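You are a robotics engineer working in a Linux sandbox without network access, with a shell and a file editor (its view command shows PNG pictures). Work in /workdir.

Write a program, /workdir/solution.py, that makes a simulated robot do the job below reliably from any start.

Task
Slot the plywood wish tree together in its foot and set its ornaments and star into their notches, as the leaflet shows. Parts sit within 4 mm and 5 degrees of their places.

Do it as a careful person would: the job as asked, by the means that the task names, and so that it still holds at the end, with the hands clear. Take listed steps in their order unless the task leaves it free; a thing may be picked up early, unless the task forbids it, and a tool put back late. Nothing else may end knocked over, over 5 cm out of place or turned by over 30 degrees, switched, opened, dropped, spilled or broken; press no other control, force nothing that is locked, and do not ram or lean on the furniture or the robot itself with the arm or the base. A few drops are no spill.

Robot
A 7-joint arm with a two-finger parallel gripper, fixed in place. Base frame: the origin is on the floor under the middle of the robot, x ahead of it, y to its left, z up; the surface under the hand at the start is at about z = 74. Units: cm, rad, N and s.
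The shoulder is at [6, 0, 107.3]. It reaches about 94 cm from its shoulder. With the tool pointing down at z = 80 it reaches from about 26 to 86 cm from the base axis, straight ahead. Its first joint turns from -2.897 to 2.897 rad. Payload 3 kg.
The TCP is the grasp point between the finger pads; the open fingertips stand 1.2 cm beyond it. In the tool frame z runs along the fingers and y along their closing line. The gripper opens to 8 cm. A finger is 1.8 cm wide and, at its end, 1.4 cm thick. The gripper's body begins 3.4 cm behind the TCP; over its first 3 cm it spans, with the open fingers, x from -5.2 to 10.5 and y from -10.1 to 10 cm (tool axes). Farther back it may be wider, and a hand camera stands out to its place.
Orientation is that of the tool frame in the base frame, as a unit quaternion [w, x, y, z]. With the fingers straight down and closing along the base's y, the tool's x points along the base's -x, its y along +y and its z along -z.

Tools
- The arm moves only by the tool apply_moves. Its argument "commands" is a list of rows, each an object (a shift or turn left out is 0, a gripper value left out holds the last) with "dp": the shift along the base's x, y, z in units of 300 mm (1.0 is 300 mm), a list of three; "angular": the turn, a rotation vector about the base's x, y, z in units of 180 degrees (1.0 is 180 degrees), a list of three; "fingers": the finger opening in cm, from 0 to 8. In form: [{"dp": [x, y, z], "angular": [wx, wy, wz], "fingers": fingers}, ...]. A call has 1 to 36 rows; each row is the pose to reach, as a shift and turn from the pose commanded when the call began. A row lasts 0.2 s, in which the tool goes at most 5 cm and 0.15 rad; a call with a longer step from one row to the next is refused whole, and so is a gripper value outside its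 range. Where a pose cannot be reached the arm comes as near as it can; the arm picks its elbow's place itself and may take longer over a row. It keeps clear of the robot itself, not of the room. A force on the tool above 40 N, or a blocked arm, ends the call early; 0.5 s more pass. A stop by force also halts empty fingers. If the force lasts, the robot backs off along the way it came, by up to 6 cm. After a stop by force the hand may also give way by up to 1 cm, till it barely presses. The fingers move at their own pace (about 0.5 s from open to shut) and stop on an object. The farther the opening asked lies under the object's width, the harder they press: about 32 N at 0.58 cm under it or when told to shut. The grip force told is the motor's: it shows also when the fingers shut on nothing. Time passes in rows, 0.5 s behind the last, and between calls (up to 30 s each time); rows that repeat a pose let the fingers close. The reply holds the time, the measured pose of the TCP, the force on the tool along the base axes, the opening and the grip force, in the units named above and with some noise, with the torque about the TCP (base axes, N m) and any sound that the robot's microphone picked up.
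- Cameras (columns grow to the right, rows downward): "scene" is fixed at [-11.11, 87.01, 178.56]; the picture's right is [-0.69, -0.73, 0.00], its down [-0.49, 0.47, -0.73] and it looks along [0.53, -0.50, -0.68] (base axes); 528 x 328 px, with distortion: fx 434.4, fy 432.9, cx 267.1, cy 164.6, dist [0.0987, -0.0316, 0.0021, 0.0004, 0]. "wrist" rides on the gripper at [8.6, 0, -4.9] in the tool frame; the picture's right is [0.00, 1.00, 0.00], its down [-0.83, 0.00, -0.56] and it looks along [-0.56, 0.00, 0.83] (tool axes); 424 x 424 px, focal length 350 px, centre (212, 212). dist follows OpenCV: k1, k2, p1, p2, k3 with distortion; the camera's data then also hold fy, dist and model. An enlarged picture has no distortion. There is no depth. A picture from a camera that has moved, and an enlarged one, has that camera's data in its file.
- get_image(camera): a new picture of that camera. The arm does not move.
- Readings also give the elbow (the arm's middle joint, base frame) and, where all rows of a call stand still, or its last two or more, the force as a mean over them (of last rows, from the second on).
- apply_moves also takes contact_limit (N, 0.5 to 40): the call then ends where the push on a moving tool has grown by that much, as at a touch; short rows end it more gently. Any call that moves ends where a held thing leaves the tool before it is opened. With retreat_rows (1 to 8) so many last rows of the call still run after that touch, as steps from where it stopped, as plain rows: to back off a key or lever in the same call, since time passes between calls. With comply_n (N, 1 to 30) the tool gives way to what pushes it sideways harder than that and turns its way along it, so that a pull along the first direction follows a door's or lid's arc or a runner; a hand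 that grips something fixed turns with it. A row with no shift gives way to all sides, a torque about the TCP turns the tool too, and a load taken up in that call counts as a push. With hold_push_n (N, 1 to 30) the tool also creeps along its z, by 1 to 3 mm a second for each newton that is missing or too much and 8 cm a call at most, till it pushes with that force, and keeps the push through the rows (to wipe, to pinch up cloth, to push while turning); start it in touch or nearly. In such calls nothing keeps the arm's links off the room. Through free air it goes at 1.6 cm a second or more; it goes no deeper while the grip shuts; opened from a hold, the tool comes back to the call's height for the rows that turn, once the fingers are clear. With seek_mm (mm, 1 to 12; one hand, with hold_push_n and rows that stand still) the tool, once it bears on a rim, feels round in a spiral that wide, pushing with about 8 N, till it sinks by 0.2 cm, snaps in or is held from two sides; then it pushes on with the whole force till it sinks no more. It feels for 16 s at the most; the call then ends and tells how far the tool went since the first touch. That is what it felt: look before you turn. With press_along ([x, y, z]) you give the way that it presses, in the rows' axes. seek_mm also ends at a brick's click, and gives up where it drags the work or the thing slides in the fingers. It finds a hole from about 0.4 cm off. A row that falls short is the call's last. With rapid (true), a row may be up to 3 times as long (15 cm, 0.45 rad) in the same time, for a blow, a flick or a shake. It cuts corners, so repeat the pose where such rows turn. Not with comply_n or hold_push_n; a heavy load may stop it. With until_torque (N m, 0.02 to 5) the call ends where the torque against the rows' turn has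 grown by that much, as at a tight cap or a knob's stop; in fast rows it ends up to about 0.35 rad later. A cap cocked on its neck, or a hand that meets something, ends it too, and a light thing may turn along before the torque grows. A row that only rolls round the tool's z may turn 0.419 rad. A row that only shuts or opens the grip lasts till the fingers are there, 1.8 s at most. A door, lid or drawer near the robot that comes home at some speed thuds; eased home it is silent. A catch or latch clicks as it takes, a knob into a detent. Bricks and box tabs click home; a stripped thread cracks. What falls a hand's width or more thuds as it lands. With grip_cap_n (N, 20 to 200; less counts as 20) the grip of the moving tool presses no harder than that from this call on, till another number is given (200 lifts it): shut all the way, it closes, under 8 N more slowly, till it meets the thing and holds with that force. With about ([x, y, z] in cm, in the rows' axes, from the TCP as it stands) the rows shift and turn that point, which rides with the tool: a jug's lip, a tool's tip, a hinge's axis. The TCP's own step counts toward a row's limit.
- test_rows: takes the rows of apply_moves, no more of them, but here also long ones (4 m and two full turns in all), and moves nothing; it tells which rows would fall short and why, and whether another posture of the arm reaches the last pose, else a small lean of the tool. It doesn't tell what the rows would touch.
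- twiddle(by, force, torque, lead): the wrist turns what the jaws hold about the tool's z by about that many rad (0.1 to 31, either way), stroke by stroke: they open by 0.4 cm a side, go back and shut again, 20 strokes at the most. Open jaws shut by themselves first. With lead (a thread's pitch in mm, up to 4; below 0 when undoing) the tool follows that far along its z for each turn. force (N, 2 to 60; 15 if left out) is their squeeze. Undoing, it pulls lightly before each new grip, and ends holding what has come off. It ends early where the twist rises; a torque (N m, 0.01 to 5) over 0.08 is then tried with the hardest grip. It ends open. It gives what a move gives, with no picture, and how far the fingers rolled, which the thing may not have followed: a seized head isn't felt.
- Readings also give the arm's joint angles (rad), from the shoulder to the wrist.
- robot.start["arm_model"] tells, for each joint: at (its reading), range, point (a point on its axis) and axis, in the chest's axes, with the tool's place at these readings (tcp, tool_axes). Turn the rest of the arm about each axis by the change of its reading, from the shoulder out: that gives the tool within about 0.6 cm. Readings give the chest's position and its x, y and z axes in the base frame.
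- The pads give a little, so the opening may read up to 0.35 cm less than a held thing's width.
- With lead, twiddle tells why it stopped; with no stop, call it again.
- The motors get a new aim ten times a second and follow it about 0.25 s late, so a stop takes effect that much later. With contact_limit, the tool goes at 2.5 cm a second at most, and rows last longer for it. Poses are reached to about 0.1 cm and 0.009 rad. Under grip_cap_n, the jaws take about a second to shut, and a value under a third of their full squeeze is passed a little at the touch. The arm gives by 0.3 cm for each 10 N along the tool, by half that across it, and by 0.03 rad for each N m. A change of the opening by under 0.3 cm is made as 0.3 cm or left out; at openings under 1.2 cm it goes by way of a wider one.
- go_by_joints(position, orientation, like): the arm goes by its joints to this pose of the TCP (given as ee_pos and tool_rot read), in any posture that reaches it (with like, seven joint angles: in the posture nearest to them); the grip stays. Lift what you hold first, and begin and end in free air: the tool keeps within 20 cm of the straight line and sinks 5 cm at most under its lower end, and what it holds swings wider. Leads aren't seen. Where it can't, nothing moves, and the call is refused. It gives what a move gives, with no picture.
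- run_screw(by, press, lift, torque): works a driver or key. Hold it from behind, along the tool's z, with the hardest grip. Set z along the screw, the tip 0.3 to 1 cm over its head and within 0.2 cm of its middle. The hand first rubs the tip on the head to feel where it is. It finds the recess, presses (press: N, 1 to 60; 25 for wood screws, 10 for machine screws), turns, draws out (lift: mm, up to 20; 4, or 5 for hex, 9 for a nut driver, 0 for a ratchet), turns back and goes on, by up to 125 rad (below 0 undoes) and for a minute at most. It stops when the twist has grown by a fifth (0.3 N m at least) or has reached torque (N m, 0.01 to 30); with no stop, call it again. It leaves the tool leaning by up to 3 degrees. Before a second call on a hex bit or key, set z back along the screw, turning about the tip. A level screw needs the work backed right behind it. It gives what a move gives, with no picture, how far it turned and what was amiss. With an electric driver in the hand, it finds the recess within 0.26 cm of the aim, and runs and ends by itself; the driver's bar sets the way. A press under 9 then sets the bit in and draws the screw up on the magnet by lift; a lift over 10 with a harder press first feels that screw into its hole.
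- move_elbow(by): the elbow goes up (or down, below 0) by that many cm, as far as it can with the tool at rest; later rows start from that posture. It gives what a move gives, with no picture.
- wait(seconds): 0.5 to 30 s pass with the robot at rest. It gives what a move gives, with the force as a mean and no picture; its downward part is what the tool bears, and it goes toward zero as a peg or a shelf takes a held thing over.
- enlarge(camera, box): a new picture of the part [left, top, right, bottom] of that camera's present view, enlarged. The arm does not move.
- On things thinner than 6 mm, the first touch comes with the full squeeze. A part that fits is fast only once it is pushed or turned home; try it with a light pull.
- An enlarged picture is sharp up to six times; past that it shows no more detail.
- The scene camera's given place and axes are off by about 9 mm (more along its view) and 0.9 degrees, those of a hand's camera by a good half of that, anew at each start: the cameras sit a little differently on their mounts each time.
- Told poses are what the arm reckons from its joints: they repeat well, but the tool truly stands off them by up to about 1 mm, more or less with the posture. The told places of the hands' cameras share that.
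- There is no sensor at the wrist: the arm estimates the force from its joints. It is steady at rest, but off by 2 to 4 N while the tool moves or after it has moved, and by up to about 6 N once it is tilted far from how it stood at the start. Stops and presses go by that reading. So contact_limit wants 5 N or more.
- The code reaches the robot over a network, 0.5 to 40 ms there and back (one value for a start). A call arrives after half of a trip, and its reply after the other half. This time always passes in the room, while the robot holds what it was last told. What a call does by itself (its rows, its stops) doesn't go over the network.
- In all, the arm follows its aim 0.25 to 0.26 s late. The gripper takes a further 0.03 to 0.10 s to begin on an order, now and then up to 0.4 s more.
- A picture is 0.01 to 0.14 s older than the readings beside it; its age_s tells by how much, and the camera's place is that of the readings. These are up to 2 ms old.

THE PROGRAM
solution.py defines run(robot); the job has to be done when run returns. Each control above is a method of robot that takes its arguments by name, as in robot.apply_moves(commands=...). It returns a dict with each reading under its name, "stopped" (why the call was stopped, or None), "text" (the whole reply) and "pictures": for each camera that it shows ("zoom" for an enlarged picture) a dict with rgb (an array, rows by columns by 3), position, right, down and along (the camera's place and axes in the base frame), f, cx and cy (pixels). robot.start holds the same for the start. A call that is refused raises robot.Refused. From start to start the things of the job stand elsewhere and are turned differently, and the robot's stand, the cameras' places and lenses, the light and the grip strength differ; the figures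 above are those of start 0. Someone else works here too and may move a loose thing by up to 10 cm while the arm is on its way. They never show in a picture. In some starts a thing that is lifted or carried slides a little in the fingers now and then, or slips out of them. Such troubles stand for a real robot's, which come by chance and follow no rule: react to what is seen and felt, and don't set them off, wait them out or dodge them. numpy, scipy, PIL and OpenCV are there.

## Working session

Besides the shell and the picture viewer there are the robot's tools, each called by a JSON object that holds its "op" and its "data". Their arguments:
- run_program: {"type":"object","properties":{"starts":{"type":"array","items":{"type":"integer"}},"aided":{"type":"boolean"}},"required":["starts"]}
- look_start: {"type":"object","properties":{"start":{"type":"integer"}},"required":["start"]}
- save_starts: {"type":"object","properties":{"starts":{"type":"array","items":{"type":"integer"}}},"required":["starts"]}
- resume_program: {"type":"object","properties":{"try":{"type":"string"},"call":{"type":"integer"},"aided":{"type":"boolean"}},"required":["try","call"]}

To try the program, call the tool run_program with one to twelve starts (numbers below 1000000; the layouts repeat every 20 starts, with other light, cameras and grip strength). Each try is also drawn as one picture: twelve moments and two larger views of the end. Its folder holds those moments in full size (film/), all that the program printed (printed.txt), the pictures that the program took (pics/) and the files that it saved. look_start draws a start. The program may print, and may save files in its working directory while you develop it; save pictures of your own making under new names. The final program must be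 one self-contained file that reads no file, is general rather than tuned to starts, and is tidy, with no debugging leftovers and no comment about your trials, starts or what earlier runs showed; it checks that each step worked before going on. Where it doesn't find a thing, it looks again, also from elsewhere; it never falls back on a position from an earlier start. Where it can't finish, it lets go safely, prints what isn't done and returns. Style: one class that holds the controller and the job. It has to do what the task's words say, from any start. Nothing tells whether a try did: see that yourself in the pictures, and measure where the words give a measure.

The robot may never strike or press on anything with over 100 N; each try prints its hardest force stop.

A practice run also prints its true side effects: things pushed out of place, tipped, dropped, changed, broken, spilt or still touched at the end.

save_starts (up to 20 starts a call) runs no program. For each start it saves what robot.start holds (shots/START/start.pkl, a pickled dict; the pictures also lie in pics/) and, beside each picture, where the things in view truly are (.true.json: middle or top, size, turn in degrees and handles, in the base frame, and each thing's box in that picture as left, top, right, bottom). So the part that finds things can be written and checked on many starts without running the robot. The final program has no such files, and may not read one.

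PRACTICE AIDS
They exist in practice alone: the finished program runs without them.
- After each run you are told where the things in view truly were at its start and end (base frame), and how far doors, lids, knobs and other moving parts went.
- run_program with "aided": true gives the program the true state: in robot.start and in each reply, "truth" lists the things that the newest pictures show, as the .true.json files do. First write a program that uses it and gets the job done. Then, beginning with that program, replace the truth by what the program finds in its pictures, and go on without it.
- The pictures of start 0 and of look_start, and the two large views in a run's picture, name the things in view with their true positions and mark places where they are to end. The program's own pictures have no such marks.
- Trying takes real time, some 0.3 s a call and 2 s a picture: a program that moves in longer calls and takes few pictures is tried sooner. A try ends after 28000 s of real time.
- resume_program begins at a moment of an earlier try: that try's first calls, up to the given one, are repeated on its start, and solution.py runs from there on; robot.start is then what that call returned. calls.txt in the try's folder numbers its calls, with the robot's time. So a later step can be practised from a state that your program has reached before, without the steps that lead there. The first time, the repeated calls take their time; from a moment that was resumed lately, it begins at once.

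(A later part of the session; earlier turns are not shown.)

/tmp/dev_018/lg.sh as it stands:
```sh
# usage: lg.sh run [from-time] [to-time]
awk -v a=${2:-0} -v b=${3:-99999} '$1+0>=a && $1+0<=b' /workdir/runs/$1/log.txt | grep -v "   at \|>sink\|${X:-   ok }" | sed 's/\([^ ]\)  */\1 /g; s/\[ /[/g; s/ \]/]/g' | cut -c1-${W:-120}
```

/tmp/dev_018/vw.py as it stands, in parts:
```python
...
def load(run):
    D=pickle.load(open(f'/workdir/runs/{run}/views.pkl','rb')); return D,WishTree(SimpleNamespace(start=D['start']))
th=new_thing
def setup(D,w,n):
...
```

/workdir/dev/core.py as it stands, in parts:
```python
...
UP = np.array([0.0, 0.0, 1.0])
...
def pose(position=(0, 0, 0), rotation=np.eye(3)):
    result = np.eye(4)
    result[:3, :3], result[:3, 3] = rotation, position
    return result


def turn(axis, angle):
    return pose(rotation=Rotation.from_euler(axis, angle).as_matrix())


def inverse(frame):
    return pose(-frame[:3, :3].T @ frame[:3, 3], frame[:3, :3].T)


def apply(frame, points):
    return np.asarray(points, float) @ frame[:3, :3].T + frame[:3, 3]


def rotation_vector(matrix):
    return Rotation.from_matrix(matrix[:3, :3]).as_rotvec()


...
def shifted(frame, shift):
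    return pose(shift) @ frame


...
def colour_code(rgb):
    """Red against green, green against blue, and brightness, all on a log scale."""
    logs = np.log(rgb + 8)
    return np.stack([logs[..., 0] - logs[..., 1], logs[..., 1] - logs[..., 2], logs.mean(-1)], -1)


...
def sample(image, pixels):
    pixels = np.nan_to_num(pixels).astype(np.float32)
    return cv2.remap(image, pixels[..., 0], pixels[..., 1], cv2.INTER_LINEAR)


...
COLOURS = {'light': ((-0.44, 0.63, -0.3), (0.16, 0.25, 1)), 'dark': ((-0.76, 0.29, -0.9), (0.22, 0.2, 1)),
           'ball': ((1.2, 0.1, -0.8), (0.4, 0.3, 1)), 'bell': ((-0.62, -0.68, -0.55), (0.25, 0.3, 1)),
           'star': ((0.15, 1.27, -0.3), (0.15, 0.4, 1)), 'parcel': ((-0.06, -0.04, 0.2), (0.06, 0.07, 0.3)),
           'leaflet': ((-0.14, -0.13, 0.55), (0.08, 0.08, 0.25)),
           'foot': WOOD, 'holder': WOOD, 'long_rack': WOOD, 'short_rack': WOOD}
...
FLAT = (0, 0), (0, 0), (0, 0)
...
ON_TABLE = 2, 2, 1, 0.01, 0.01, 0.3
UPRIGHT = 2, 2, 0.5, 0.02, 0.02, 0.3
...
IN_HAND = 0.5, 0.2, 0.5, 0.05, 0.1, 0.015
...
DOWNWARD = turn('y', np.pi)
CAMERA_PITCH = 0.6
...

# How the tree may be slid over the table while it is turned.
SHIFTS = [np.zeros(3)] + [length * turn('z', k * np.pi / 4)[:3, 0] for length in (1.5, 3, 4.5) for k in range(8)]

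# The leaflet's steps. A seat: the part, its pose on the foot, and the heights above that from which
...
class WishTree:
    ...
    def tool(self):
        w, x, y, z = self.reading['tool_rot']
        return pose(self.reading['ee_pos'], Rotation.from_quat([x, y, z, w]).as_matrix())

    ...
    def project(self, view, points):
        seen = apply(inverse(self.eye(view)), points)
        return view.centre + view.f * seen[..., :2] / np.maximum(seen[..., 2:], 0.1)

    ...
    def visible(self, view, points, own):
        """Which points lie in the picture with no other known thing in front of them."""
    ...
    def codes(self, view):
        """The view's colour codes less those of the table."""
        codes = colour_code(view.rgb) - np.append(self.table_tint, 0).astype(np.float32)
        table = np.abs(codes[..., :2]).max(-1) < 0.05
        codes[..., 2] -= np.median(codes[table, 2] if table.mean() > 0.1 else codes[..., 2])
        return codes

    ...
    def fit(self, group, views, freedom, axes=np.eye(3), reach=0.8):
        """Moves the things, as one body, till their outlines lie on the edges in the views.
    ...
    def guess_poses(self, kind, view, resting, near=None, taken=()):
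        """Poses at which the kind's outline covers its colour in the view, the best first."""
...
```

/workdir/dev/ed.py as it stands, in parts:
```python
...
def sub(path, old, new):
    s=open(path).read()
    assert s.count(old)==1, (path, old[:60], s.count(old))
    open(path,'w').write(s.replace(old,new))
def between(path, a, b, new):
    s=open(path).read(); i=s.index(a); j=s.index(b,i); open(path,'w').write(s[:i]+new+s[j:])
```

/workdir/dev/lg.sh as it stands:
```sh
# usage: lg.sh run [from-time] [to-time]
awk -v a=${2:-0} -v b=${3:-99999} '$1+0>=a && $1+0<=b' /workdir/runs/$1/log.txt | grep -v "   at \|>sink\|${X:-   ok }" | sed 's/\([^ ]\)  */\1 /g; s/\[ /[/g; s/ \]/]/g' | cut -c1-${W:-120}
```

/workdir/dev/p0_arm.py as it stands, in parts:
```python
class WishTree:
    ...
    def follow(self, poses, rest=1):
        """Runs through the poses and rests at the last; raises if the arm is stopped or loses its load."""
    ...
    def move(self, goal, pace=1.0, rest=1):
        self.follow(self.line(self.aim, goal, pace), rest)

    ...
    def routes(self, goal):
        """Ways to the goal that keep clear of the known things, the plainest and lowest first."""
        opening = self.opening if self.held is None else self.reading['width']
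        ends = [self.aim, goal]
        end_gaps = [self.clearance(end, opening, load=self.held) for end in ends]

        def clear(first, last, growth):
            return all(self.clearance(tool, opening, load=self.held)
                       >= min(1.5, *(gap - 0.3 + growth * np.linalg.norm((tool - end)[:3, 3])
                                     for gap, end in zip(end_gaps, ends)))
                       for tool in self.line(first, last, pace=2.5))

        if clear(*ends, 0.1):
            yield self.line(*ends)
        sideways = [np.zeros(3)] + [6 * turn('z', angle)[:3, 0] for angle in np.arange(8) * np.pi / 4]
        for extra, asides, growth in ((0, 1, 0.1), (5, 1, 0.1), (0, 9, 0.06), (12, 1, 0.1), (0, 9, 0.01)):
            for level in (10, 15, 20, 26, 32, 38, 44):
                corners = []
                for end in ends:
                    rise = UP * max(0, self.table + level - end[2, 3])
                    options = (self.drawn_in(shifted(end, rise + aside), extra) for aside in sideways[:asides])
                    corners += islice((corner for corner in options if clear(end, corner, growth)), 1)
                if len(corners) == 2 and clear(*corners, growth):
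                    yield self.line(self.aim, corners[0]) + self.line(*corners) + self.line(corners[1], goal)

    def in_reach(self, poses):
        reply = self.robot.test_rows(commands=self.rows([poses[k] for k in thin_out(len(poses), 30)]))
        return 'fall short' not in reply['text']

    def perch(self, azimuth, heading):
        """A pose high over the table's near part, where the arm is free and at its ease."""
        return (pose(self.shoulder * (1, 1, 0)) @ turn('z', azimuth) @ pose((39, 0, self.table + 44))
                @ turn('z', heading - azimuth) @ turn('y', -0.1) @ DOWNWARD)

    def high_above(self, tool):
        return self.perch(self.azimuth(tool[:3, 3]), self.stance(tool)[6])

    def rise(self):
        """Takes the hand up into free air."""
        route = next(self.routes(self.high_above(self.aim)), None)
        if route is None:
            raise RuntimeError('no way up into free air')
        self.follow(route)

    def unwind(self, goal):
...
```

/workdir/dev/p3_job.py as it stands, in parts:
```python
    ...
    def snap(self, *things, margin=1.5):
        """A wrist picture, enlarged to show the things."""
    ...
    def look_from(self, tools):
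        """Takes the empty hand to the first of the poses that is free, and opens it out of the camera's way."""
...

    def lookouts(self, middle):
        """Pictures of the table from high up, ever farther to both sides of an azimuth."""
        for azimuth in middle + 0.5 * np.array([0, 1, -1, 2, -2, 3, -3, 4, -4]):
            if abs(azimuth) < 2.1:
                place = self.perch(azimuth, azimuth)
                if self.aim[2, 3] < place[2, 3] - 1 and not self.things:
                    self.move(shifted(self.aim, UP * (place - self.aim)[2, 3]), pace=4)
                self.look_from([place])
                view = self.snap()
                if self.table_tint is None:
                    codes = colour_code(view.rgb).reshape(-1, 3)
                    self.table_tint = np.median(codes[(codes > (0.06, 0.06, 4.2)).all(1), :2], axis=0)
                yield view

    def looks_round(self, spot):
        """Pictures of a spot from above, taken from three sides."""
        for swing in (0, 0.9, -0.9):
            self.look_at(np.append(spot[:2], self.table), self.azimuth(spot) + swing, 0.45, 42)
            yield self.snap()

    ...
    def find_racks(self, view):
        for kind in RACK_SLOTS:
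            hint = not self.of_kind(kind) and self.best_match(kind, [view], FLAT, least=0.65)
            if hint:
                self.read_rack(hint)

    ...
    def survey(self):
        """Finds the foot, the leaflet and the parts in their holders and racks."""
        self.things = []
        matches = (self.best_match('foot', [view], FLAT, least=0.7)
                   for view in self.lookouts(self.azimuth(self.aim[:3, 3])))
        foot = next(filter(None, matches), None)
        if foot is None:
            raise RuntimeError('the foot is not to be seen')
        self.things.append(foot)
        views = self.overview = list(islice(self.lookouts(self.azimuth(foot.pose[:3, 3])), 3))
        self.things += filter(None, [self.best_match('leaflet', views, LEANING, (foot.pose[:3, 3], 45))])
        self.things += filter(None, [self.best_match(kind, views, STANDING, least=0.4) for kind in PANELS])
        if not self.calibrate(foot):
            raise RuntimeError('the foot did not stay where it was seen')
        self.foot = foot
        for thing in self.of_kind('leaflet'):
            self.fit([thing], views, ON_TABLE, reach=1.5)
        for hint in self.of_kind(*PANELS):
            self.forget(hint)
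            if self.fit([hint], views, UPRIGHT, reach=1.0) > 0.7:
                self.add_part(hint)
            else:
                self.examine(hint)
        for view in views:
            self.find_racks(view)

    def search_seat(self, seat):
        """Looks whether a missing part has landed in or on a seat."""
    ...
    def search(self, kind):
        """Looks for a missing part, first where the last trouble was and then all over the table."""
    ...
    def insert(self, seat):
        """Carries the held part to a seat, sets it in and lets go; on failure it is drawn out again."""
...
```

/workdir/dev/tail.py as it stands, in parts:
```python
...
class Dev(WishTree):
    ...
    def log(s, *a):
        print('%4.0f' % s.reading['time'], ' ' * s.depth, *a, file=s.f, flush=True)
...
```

View /workdir/runs/020_start117/film.png

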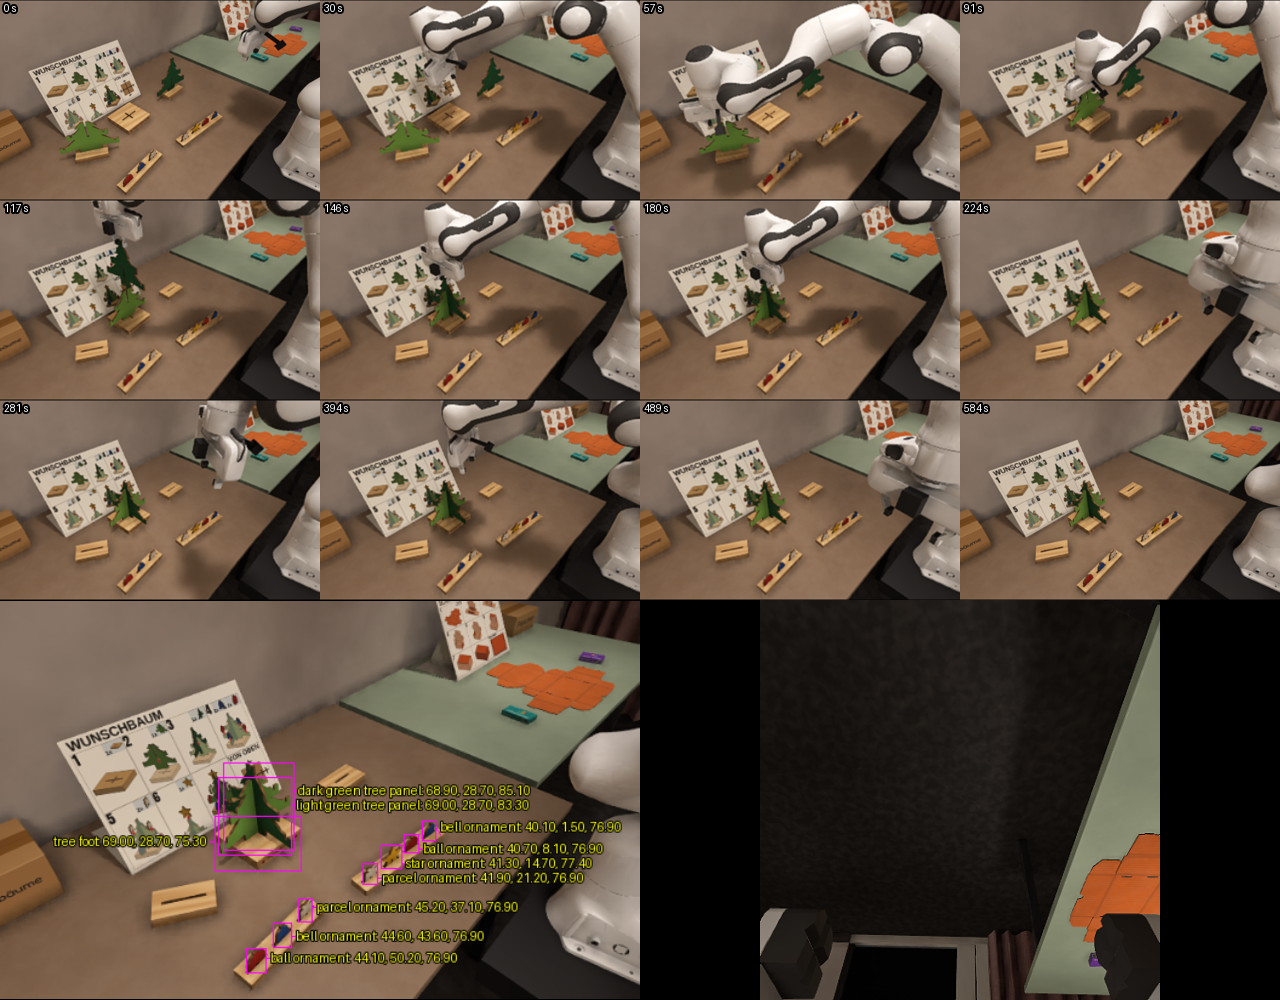

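```bash
cd /workdir; python3 dev/vw.py x 020_start117:2 020_start117:4 020_start117:12 020_start117:44 020_start117:45 020_start117:46 020_start117:47 020_start117:49
cat > /tmp/t.py <<'E'
import sys; sys.path.insert(0,'/workdir/dev')
from vw import *
D,w=load('020_start117')
for n in (2,4,44,45,46,47,49):
    v,f=setup(D,w,n)
    taken=[t for t in w.things if COLOURS.get(t.kind)==COLOURS['long_rack']]
    for g in w.guess_poses('long_rack',v,FLAT,(w.shoulder,100),taken):
        t=th('long_rack',g); q=w.fit([t],[v],ON_TABLE,reach=0.25+0.05*t.shape.radius)
        rim = apply(t.pose, np.c_[t.shape.rim, np.full(len(t.shape.rim), t.shape.half)])
        print(n,g[:3,3],t.pose[:3,3],'%.2f'%q,'%.2f'%w.visible(v,rim,t).mean())
    c=w.codes(v); p=w.project(v,np.array([[42.5,11,75.6],[39.6,11,75.6],[42.3,4.8,75.6]])); print(n,p.round().tolist(),sample(c,p[None])[0].round(2).tolist())
E
python3 /tmp/t.py
```

```text
2 [44.63 47.68 74.8 ] [44.02 46.99 75.85] 1.00 0.61
2 [45.11 40.8  74.8 ] [44.46 40.74 75.83] 0.66 0.81
2 [45.   33.08 74.8 ] [45.03 32.92 75.73] 0.41 1.00
2 [[168.0, 5.0], [177.0, -22.0], [116.0, -23.0]] [[0.07000000029802322, 0.20000000298023224, -0.6299999952316284], [0.0, 0.0, 0.0], [0.0, 0.0, 0.0]]
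4 [67.66  6.64 74.8 ] [66.97  7.13 75.99] 0.36 1.00
4 [67.16 -6.72 74.8 ] [67.33 -7.19 75.52] 0.34 1.00
4 [[333.0, -14.0], [337.0, -46.0], [277.0, -12.0]] [[0.0, 0.0, 0.0], [0.0, 0.0, 0.0], [0.0, 0.0, 0.0]]
44 [[153.0, -151.0], [168.0, -198.0], [76.0, -203.0]] [[0.0, 0.0, 0.0], [0.0, 0.0, 0.0], [0.0, 0.0, 0.0]]
45 [[464.0, -23.0], [500.0, -33.0], [473.0, -115.0]] [[0.0, 0.0, 0.0], [0.0, 0.0, 0.0], [0.0, 0.0, 0.0]]
46 [[-73.0, 66.0], [-96.0, 36.0], [-121.0, 94.0]] [[0.0, 0.0, 0.0], [0.0, 0.0, 0.0], [0.0, 0.0, 0.0]]
47 [[173.0, 5.0], [183.0, -22.0], [122.0, -24.0]] [[0.14000000059604645, 0.3100000023841858, -0.6499999761581421], [0.0, 0.0, 0.0], [0.0, 0.0, 0.0]]
49 [[340.0, -14.0], [344.0, -46.0], [284.0, -12.0]] [[0.0, 0.0, 0.0], [0.0, 0.0, 0.0], [0.0, 0.0, 0.0]]
```

View /workdir/dev/m.png

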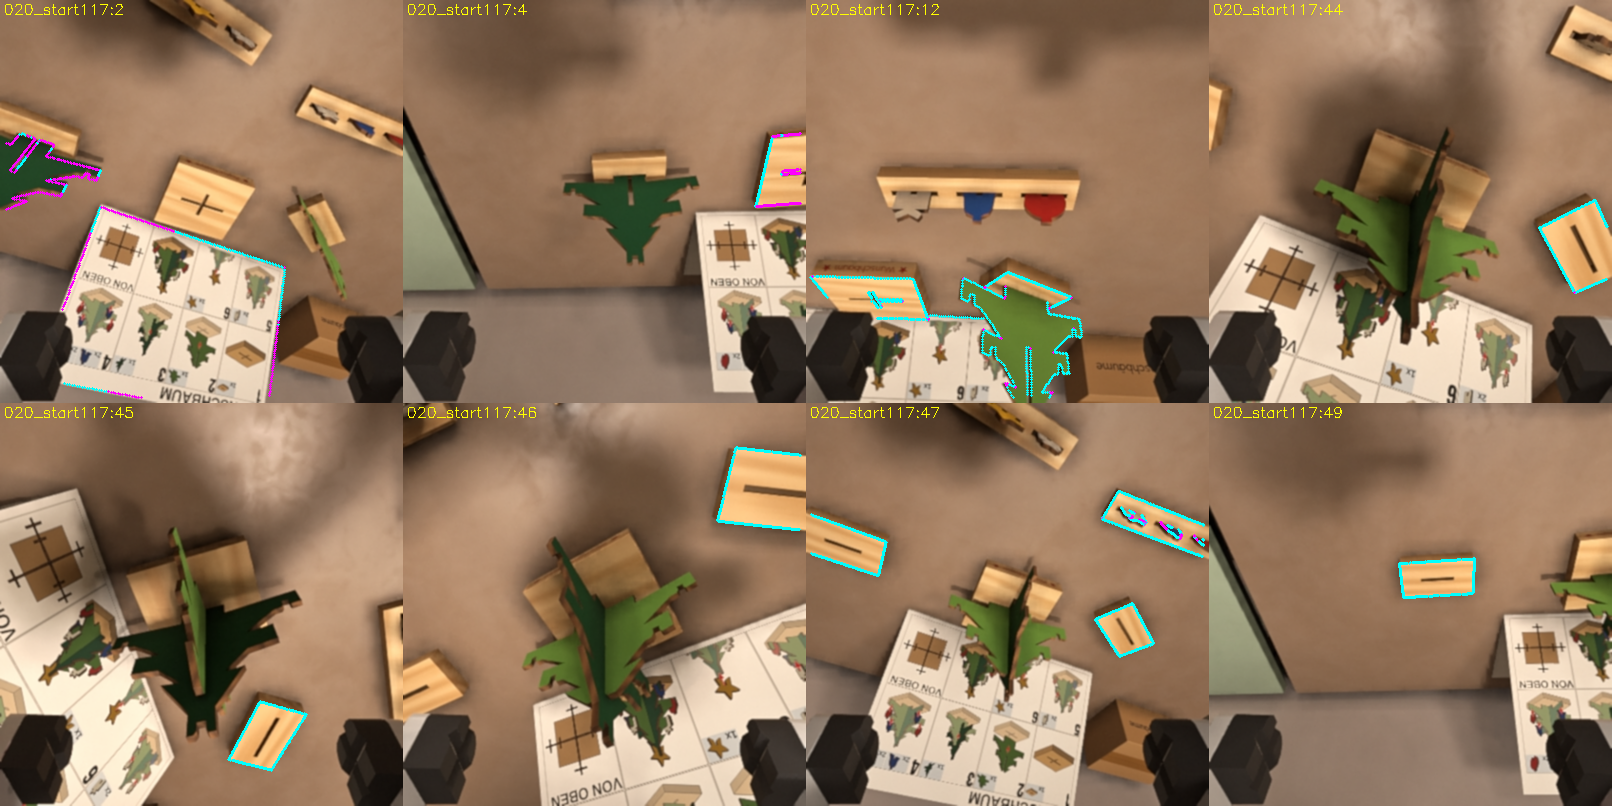

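```bash
cd /workdir; grep " q \[" runs/020_start118/log.txt | awk '$1>=385 && $1<=575' | sed 's/  */ /g; s/ e .* q / q /' | cut -c1-120; grep TEST runs/020_start118/log.txt | head -1; python3 - <<'E'
import pickle
D=pickle.load(open('/workdir/runs/020_start118/views.pkl','rb'))
print(D['start']['arm_model'])
E
W=140 sh dev/lg.sh 020_start109 | sed -n '/>pick ball w4.2\/36/,$p' | head -40
```

```text
 391 at [64.61 24.47 87.38] q [ 1.49 1.13 -1.23 1.81 0.88 1.02 1.05] 
 417 at [39.24 42.24 79.22] q [ 1.66 0.64 -0.7 2.2 0.78 0.57 -1.03] 
 427 at [39.21 42.23 77.79] q [ 1.63 0.66 -0.66 2.19 0.8 0.55 -1.05] 
 437 at [37.44 41. 77.74] q [ 2.02 0.92 -1.03 2.21 1.23 0.81 1.49] 
 450 at [37.4 41.07 79.28] q [ 2.03 0.88 -1.05 2.22 1.18 0.81 1.52] 
 457 at [ 31.45 32.75 105.62] q [ 2.76 0.78 -2.02 2.36 0.64 1.41 -0.55] 
 462 at [37.22 39.65 89.2 ] q [ 2.15 0.71 -1.27 2.2 0.7 1.03 -0.93] 
 466 at [36.49 40.18 89.25] q [ 2.14 0.79 -1.32 2.17 0.91 1.19 -0.19] 
 476 at [69.57 14.9 97.11] q [ 1.17 0.81 -1.18 1.72 0.8 1.18 -0.73] 
 485 at [69.75 15.04 93.26] q [ 1.09 0.8 -1.05 1.73 0.77 1.09 -1.23] 
 488 at [69.7 15.08 97.16] q [ 1.12 0.75 -1.11 1.71 0.73 1.16 -1.22] 
 493 at [55.5 11.41 99.5 ] q [ 1.97 0.63 -1.75 2.45 1. 0.74 -0.7 ] 
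 506 at [32.7 40.1 78.58] q [ 2.05 0.8 -0.67 2.54 0.76 -0.33 -2.52] 
 516 at [35.12 40.66 78.08] q [ 1.97 0.82 -0.66 2.5 0.69 -0.33 -2.5 ] 
 528 at [63.79 6.06 86.6 ] q [-0.84 0.96 0.74 1.76 -2.52 -0.5 1.21] 
 549 at [62.31 3.56 85.47] q [-0.91 0.98 0.74 1.8 -2.5 -0.5 1.12] 
 551 at [57.17 3.3 94.68] q [-0.99 0.61 0.9 1.94 -2.84 -0.57 1.69] 
 553 at [56.75 3.38 95.15] q [-0.98 0.57 0.9 1.96 -2.83 -0.57 1.7 ] 
 555 at [56.42 3.41 95.56] q [-0.99 0.55 0.9 1.97 -2.83 -0.57 1.71] 
 562 at [56.77 2.08 96.11] q [-0.78 0.39 0.7 1.97 -2.87 -0.57 1.99] 
 564 at [56.41 2.14 96.56] q [-0.79 0.38 0.7 1.98 -2.85 -0.57 1.98] 
 566 at [56.08 2.16 96.91] q [-0.8 0.36 0.71 2. -2.85 -0.57 1.98] 
 568 at [55.71 2.22 97.29] q [-0.79 0.33 0.7 2.01 -2.85 -0.57 1.99] 
 569 at [55.41 2.27 97.6 ] q [-0.8 0.32 0.71 2.02 -2.83 -0.58 1.98] 
 549   TEST would fall short: row 4, 5, 6, 7, 8 (row 4: joint 5, 6 at its end (1 is at the shoulder); short by 0.9 cm and 0.052 rad; another posture of the arm reaches the last pose)
{'at': [0.41539, -0.25761, 0.01588, 2.31413, 0.00489, 1.08629, 0.42953], 'range': [[-2.86234, 2.86234], [-1.72788, 1.72788], [-2.86234, 2.86234], [0.10472, 3.03687], [-2.86234, 2.86234], [-0.57596, 3.12414], [-3.64774, 2.07694]], 'point': [[6.0, 0.0, 0.0], [6.0, 0.0, 0.0], [-1.37, -3.25, 30.56], [5.88, 0.09, 32.66], [40.25, 15.84, 22.03], [40.25, 15.84, 22.03], [48.24, 19.5, 11.32]], 'axis': [[0.0, 0.0, 1.0], [-0.4036, 0.9149, 0.0], [-0.2331, -0.1028, 0.967], [-0.4177, 0.9086, -0.0041], [0.8043, 0.3676, -0.4668], [-0.4156, 0.9096, 0.0003], [-0.0012, -0.0002, -1.0]], 'slides': [False, False, False, False, False, False, False], 'tcp': [48.23, 19.5, 1.32], 'tool_axes': [[-1.0, 0.001, 0.0012], [0.001, 1.0, -0.0002], [-0.0012, -0.0002, -1.0]]}
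 299 >pick ball w4.2/36 
 314 fit ball v68 0.98 [18.53 72.82 77.34] d0.17 r3.4
 314 >insert ball
 314 !! insert the ball cannot be set in as it is held
 314 >put_down
 336 <sink x -0.00 z -0.13 yaw -0.003 h -0.13 aim [15.87 20.5]
 339 >find_tree
 357 >search 
 361 detect ball v71 1.00 [12.82 69.56 74.64]
 361 >examine ball
 369 detect ball v72 1.00 [12.88 69.72 74.43]
 369 detect ball v73 1.00 [12.82 69.69 74.46]
 369 fit ball v72 1.00 [12.86 69.75 74.36] d0.37 r1.9
 369 >turn_tree -2.09 
 385 fit foot+ v74 0.71 [45.75 65.51 75.22] d0.08 r0.4
 409 fit foot+ v75 0.92 [45.78 65.62 75.22] d0.12 r3.2
 409 <turn_tree 1.0
 409 >pick bell w0.8/18 
 422 >insert bell
 430 >enter bell 3.50 0.00
 446 <sink x 0.00 z 0.00 yaw 0.006 h 0.10 aim [0. 0.]
 446 <enter 0.07
 451 >check_seat bell
 455 >turn_tree 1.31 
 485 fit foot+ v86 0.90 [45.99 65.53 75.2] d0.19 r2.7
 485 <turn_tree 1.0
 485 >pick ball w4.2/50 
 506 >insert ball
 518 >enter ball 3.50 0.00
 534 <sink x 0.06 z -0.00 yaw 0.003 h 0.05 aim [0. 0.]
 534 <enter 0.01
 539 >check_seat ball
 543 >check_seat light
 549 >check_seat dark
 556 >check_seat bell
 561 >check_seat bell
 564 >check_seat ball
 567 >pick parcel w3.4/25 
 578 >insert parcel
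 586 >enter parcel 3.50 0.00
```

```bash
cd /workdir; cat > /tmp/t.py <<'E'
import sys; sys.path.insert(0,'/workdir/dev')
from vw import *
D,w=load('020_start113')
for n in (115,141,172):
    v,f=setup(D,w,n)
    c=colour_code(v.rgb); print(v.rgb.shape, v.f)
    for r in range(92,130,3): print(r,c[r,80].round(3).tolist(),end='; ') if n==115 else None
    print(); print([c[170,k].round(2).tolist() for k in range(30,56,3)])
E
python3 /tmp/t.py | cut -c1-900
```

```text
(424, 424, 3) 744.7
92 [0.36000001430511475, 0.47999998927116394, 4.482999801635742]; 95 [0.3490000069141388, 0.4490000009536743, 4.5279998779296875]; 98 [0.28299999237060547, 0.28700000047683716, 4.673999786376953]; 101 [0.257999986410141, 0.23499999940395355, 4.702000141143799]; 104 [0.2549999952316284, 0.2280000001192093, 4.696000099182129]; 107 [0.25600001215934753, 0.2370000034570694, 4.699999809265137]; 110 [0.2529999911785126, 0.23399999737739563, 4.716000080108643]; 113 [0.25600001215934753, 0.23800000548362732, 4.693999767303467]; 116 [0.2460000067949295, 0.25699999928474426, 4.630000114440918]; 119 [0.25, 0.26899999380111694, 4.572000026702881]; 122 [0.25, 0.2639999985694885, 4.565000057220459]; 125 [0.24899999797344208, 0.26100000739097595, 4.563000202178955]; 128 [0.24400000274181366, 0.26600000262260437, 4.554999828338623]; 
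[[0.25999999046325684, 0.23999999463558197, 4.71999979019165], [0.25999999046325684, 0.23000000417232513, 4.71999979019165], [0.25, 0.23999999463558197, 4.71999979019165], [0.25, 0.23999999463558197, 4.71999979019165], [0.25999999046325684, 0.23000000417232513, 4.710000038146973], [0.25, 0.23999999463558197, 4.670000076293945], [0.25, 0.25999999046325684, 4.550000190734863], [0.23999999463558197, 0.27000001072883606, 4.559999942779541], [0.25, 0.25999999046325684, 4.570000171661377]]
(424, 424, 3) 752.3

[[0.27000001072883606, 0.25999999046325684, 4.690000057220459], [0.25999999046325684, 0.25999999046325684, 4.690000057220459], [0.25999999046325684, 0.25, 4.690000057220459], [0.25999999046325684, 0.27000001072883606, 4.679999828338623], [0.25, 0.25999999046325684, 4.690000057220459], [0.25999999046325684, 0.25999999046325684, 4.679999828338623], [0.25999999046325684, 0.25999999046325684, 4.679999828338623], [0.25999999046325684, 0.25999999046325684, 4.679999828338623], [0.27000001072883606, 0.25, 4.679999828338623]]
(424, 424, 3) 737.3

[[0.25999999046325684, 0.25999999046325684, 4.78000020980835], [0.25999999046325684, 0.25999999046325684, 4.789999961853027], [0.25999999046325684, 0.25999999046325684, 4.78000020980835], [0.27000001072883606, 0.25999999046325684, 4.78000020980835], [0.25999999046325684, 0.25, 4.800000190734863], [0.25999999046325684, 0.25, 4.800000190734863], [0.25999999046325684, 0.25999999046325684, 4.789999961853027], [0.25999999046325684, 0.25999999046325684, 4.789999961853027], [0.25999999046325684, 0.25999999046325684, 4.789999961853027]]
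```

```bash
cd /workdir; cat > /tmp/t.py <<'E'
import sys,glob,re; sys.path.insert(0,'/workdir/dev')
from vw import *
import core
res={}
for run in sorted(glob.glob('/workdir/runs/020*'))+sorted(glob.glob('/workdir/runs/019*')):
    run=run.split('/')[-1]; D,w=load(run); held=False; seen=set()
    for l in open(f'/workdir/runs/{run}/log.txt'):
        t=l.split()
        if len(t)>4 and t[1] in('fit','ok') and t[2]=='parcel':
            n=int(t[3][1:])
            if n in seen: continue
            seen.add(n); e=D['views'][n]
            if not e['fits']: continue
            fp=[p for g in e['fits'] for k,p in g if k=='parcel']
            if not fp: continue
            inhand=abs(e['width']-3.35)<0.25
            out=[]
            for tol in (0.3,0.15,0.1):
                core.COLOURS['parcel']=(core.COLOURS['parcel'][0],(0.06,0.07,tol))
                e2=dict(e,fits=[]); D['views'][n]=e2; v,_=setup(D,w,n); D['views'][n]=e
                c=[x for x in w.things if x.kind=='parcel' and np.linalg.norm((x.pose-fp[0])[:3,3])<1.5]
                if not c: break
                p=c[0]; b=p.pose
                q=w.fit([p],[v],IN_HAND,v.tool[:3,:3],0.2) if inhand else w.fit([p],[v],UPRIGHT,reach=1.0)
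                out.append((q,np.linalg.norm((p.pose-b)[:3,3]),np.degrees(np.linalg.norm(rotation_vector(p.pose@inverse(b))))))
            if out:
                res.setdefault(inhand,[]).append(out)
                if min(o[0] for o in out)<0.75: print(run[-3:],n,inhand,np.round(out,2).tolist())
for k,v in res.items(): print(k,len(v),np.mean(v,0).round(3).tolist())
E
python3 /tmp/t.py | cut -c1-200
```

```text
112 104 True [[0.84, 0.16, 0.79], [0.77, 0.16, 0.89], [0.74, 0.16, 0.98]]
113 115 True [[0.31, 0.61, 2.58], [0.32, 0.58, 4.17], [0.32, 0.59, 4.03]]
113 141 True [[0.55, 0.55, 11.96], [0.55, 0.55, 12.6], [0.75, 0.08, 0.51]]
113 143 True [[0.75, 0.56, 11.89], [0.81, 0.55, 12.33], [0.84, 0.55, 12.48]]
113 172 True [[0.58, 0.12, 1.53], [0.61, 0.12, 1.73], [0.55, 0.13, 0.62]]
114 91 True [[0.95, 0.07, 0.19], [0.82, 0.07, 0.42], [0.71, 0.07, 0.69]]
115 90 True [[0.84, 0.02, 0.05], [0.79, 0.03, 0.25], [0.74, 0.03, 0.56]]
115 92 True [[0.83, 0.05, 0.32], [0.75, 0.05, 0.1], [0.64, 0.05, 0.55]]
115 103 True [[0.9, 0.1, 0.66], [0.78, 0.1, 0.73], [0.73, 0.1, 1.79]]
116 104 True [[0.82, 0.2, 0.67], [0.83, 0.2, 1.06], [0.68, 0.21, 7.94]]
119 98 True [[0.77, 0.07, 0.19], [0.75, 0.07, 0.2], [0.63, 0.07, 0.14]]
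101 101 True [[0.87, 0.06, 0.39], [0.73, 0.06, 0.59], [0.69, 0.06, 0.55]]
107 108 True [[0.79, 0.09, 0.09], [0.75, 0.09, 0.22], [0.67, 0.09, 0.79]]
108 133 True [[0.59, 0.04, 1.01], [0.69, 0.05, 0.39], [0.7, 0.05, 0.79]]
108 135 True [[0.6, 0.02, 1.75], [0.67, 0.02, 2.47], [0.69, 0.02, 2.81]]
108 137 True [[0.6, 0.07, 3.54], [0.67, 0.07, 4.3], [0.69, 0.06, 4.25]]
108 158 True [[0.74, 0.1, 0.56], [0.75, 0.1, 0.18], [0.74, 0.09, 0.22]]
108 160 True [[0.72, 0.0, 0.17], [0.76, 0.0, 0.23], [0.73, 0.01, 0.46]]
108 165 True [[0.88, 0.1, 5.66], [0.73, 0.12, 0.36], [0.75, 0.12, 0.88]]
108 173 True [[0.79, 0.16, 7.05], [0.66, 0.17, 8.88], [0.6, 0.14, 5.36]]
108 178 True [[0.81, 0.1, 0.24], [0.78, 0.1, 0.27], [0.69, 0.11, 0.25]]
108 180 True [[0.82, 0.02, 0.5], [0.8, 0.02, 0.67], [0.65, 0.02, 0.67]]
108 182 True [[0.82, 0.01, 0.25], [0.8, 0.01, 0.23], [0.63, 0.02, 0.18]]
108 194 False [[0.19, 0.71, 8.2], [0.24, 1.5, 7.55], [0.27, 0.12, 7.83]]
108 202 False [[0.25, 0.9, 5.38], [0.23, 0.81, 5.51], [0.26, 0.67, 3.41]]
108 210 False [[0.2, 0.64, 6.89], [0.23, 0.58, 7.66], [0.26, 0.82, 5.84]]
111 99 True [[0.78, 0.17, 0.21], [0.67, 0.17, 0.27], [0.63, 0.17, 0.61]]
False 91 [[0.957, 0.194, 0.838], [0.959, 0.202, 0.843], [0.956, 0.19, 0.807]]
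True 148 [[0.877, 0.094, 0.788], [0.846, 0.094, 0.84], [0.815, 0.092, 0.926]]
```

```bash
cd /workdir; cat dev/ed.py; rm -rf /tmp/dev_020; cp -r dev /tmp/dev_020; cat > /tmp/e.py <<'E'
from ed import *
# near ring of lookouts
sub(A,'''    def perch(self, azimuth, heading):
        """A pose high over the table's near part, where the arm is free and at its ease."""
        return (pose(self.shoulder * (1, 1, 0)) @ turn('z', azimuth) @ pose((39, 0, self.table + 44))
                @ turn('z', heading - azimuth) @ turn('y', -0.1) @ DOWNWARD)
''','''    def perch(self, azimuth, heading, pitch=0.7):
        """A pose high over the table's near part, where the arm is free and at its ease."""
        return (pose(self.shoulder * (1, 1, 0)) @ turn('z', azimuth) @ pose((39, 0, self.table + 44))
                @ turn('z', heading - azimuth) @ turn('y', CAMERA_PITCH - pitch) @ DOWNWARD)
''')
sub(A,'''        """Takes the hand up into free air."""
        route = next(self.routes(self.high_above(self.aim)), None)
        if route is None:
            raise RuntimeError('no way up into free air')
        self.follow(route)
''','''        """Takes the hand up into free air, by a way that the arm's present posture allows."""
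        lifted = (shifted(self.aim, UP * (self.table + level - self.aim[2, 3]) + aside)
                  for level, aside in product((44, 36, 30), SIDEWAYS))
        for goal in chain([self.high_above(self.aim)], lifted):
            for route in islice(self.routes(goal), 2):
                if self.in_reach(route):
                    return self.follow(route)
        raise RuntimeError('no way up into free air')
''')
sub(A,'''        sideways = [np.zeros(3)] + [6 * turn('z', angle)[:3, 0] for angle in np.arange(8) * np.pi / 4]
''','')
sub(A,'sideways[:asides]','SIDEWAYS[:asides]')
sub(H,'''# How the tree may be slid over the table while it is turned.
SHIFTS = [np.zeros(3)] + [length * turn('z', k * np.pi / 4)[:3, 0] for length in (1.5, 3, 4.5) for k in range(8)]
''','''def star_of_shifts(*lengths):
    return [np.zeros(3)] + [length * turn('z', k * np.pi / 4)[:3, 0] for length in lengths for k in range(8)]


# How the hand may step aside as it rises, and how the tree may be slid over the table as it is turned.
SIDEWAYS = star_of_shifts(6)
SHIFTS = star_of_shifts(1.5, 3, 4.5)
''')
between(J,'    def lookouts(self','    def looks_round','''    def lookouts(self, middle):
        """Pictures of the table's far and near part from high up, ever farther to both sides of an azimuth."""
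        for azimuth, pitch in product(middle + 0.5 * np.array([0, 1, -1, 2, -2, 3, -3, 4, -4]), (0.7, 0.3)):
            if abs(azimuth) < 2.1:
                place = self.perch(azimuth, azimuth, pitch)
                if self.aim[2, 3] < place[2, 3] - 1 and not self.things:
                    self.move(shifted(self.aim, UP * (place - self.aim)[2, 3]), pace=4)
                self.look_from([place])
                view = self.snap()
                if self.table_tint is None:
                    codes = colour_code(view.rgb).reshape(-1, 3)
                    self.table_tint = np.median(codes[(codes > (0.06, 0.06, 4.2)).all(1), :2], axis=0)
                yield view

''')
sub(J,'''        views = self.overview = list(islice(self.lookouts(self.azimuth(foot.pose[:3, 3])), 3))
''','''        self.overview = list(islice(self.lookouts(self.azimuth(foot.pose[:3, 3])), 6))
        views = self.overview[::2]
''')
sub(J,'''        for view in views:
            self.find_racks(view)

''','''        for view in self.overview[::-1]:
            self.find_racks(view)

''')
E
PYTHONPATH=dev python3 /tmp/e.py; python3 - <<'E'
import glob,re,numpy as np
rows={}
for f in sorted(glob.glob('/workdir/runs/019*/log.txt')+glob.glob('/workdir/runs/020*/log.txt')):
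    cur=None
    for l in open(f):
        t=l.split()
        if t[1]=='>pick': cur=t[2]+t[3]; n=0
        if t[1]=='>enter': last=float(t[4])==0
        if t[1]=='>put_down': cur=None
        if t[1]=='<sink' and cur and cur[:3] in('lig','dar') and last:
            n+=1; a=[float(x) for x in re.search(r'aim \[(.*)\]',l)[1].split()]
            if float(t[9])<0.45: rows.setdefault(cur,[]).append((n,round(a[1]+float(t[5]),2)))
for k,v in sorted(rows.items()): print(k,v)
E
```

```text
J='/workdir/dev/p3_job.py'; V='/workdir/dev/p2_vision.py'; A='/workdir/dev/p0_arm.py'; H='/workdir/dev/p1_head.py'; T='/workdir/dev/tail.py'
def sub(path, old, new):
    s=open(path).read()
    assert s.count(old)==1, (path, old[:60], s.count(old))
    open(path,'w').write(s.replace(old,new))
def between(path, a, b, new):
    s=open(path).read(); i=s.index(a); j=s.index(b,i); open(path,'w').write(s[:i]+new+s[j:])
darkw2.2/-0 [(3, -0.08), (6, 0.13), (3, -0.06), (2, -0.06), (1, 0.0), (1, -0.04), (6, -0.12), (11, 0.13), (3, 0.06), (1, -0.02), (7, 0.12), (1, -0.03), (10, -0.13), (1, -0.04), (3, 0.07), (1, -0.04), (4, -0.08), (2, -0.06), (4, -0.08)]
darkw2.2/10 [(3, -0.07)]
darkw2.2/40 [(6, -0.1)]
lightw7.5/10 [(5, 0.03), (2, 0.03), (2, 0.04), (2, 0.04), (4, 0.11), (1, 0.0), (4, -0.08), (2, 0.0), (2, 0.01), (1, -0.01)]
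lightw7.5/20 [(1, -0.04), (1, -0.03), (2, -0.06)]
lightw7.5/28 [(1, -0.02), (1, -0.05), (3, -0.05), (1, -0.03), (2, 0.05), (1, -0.05)]
lightw7.5/36 [(3, -0.12), (2, -0.08)]
```

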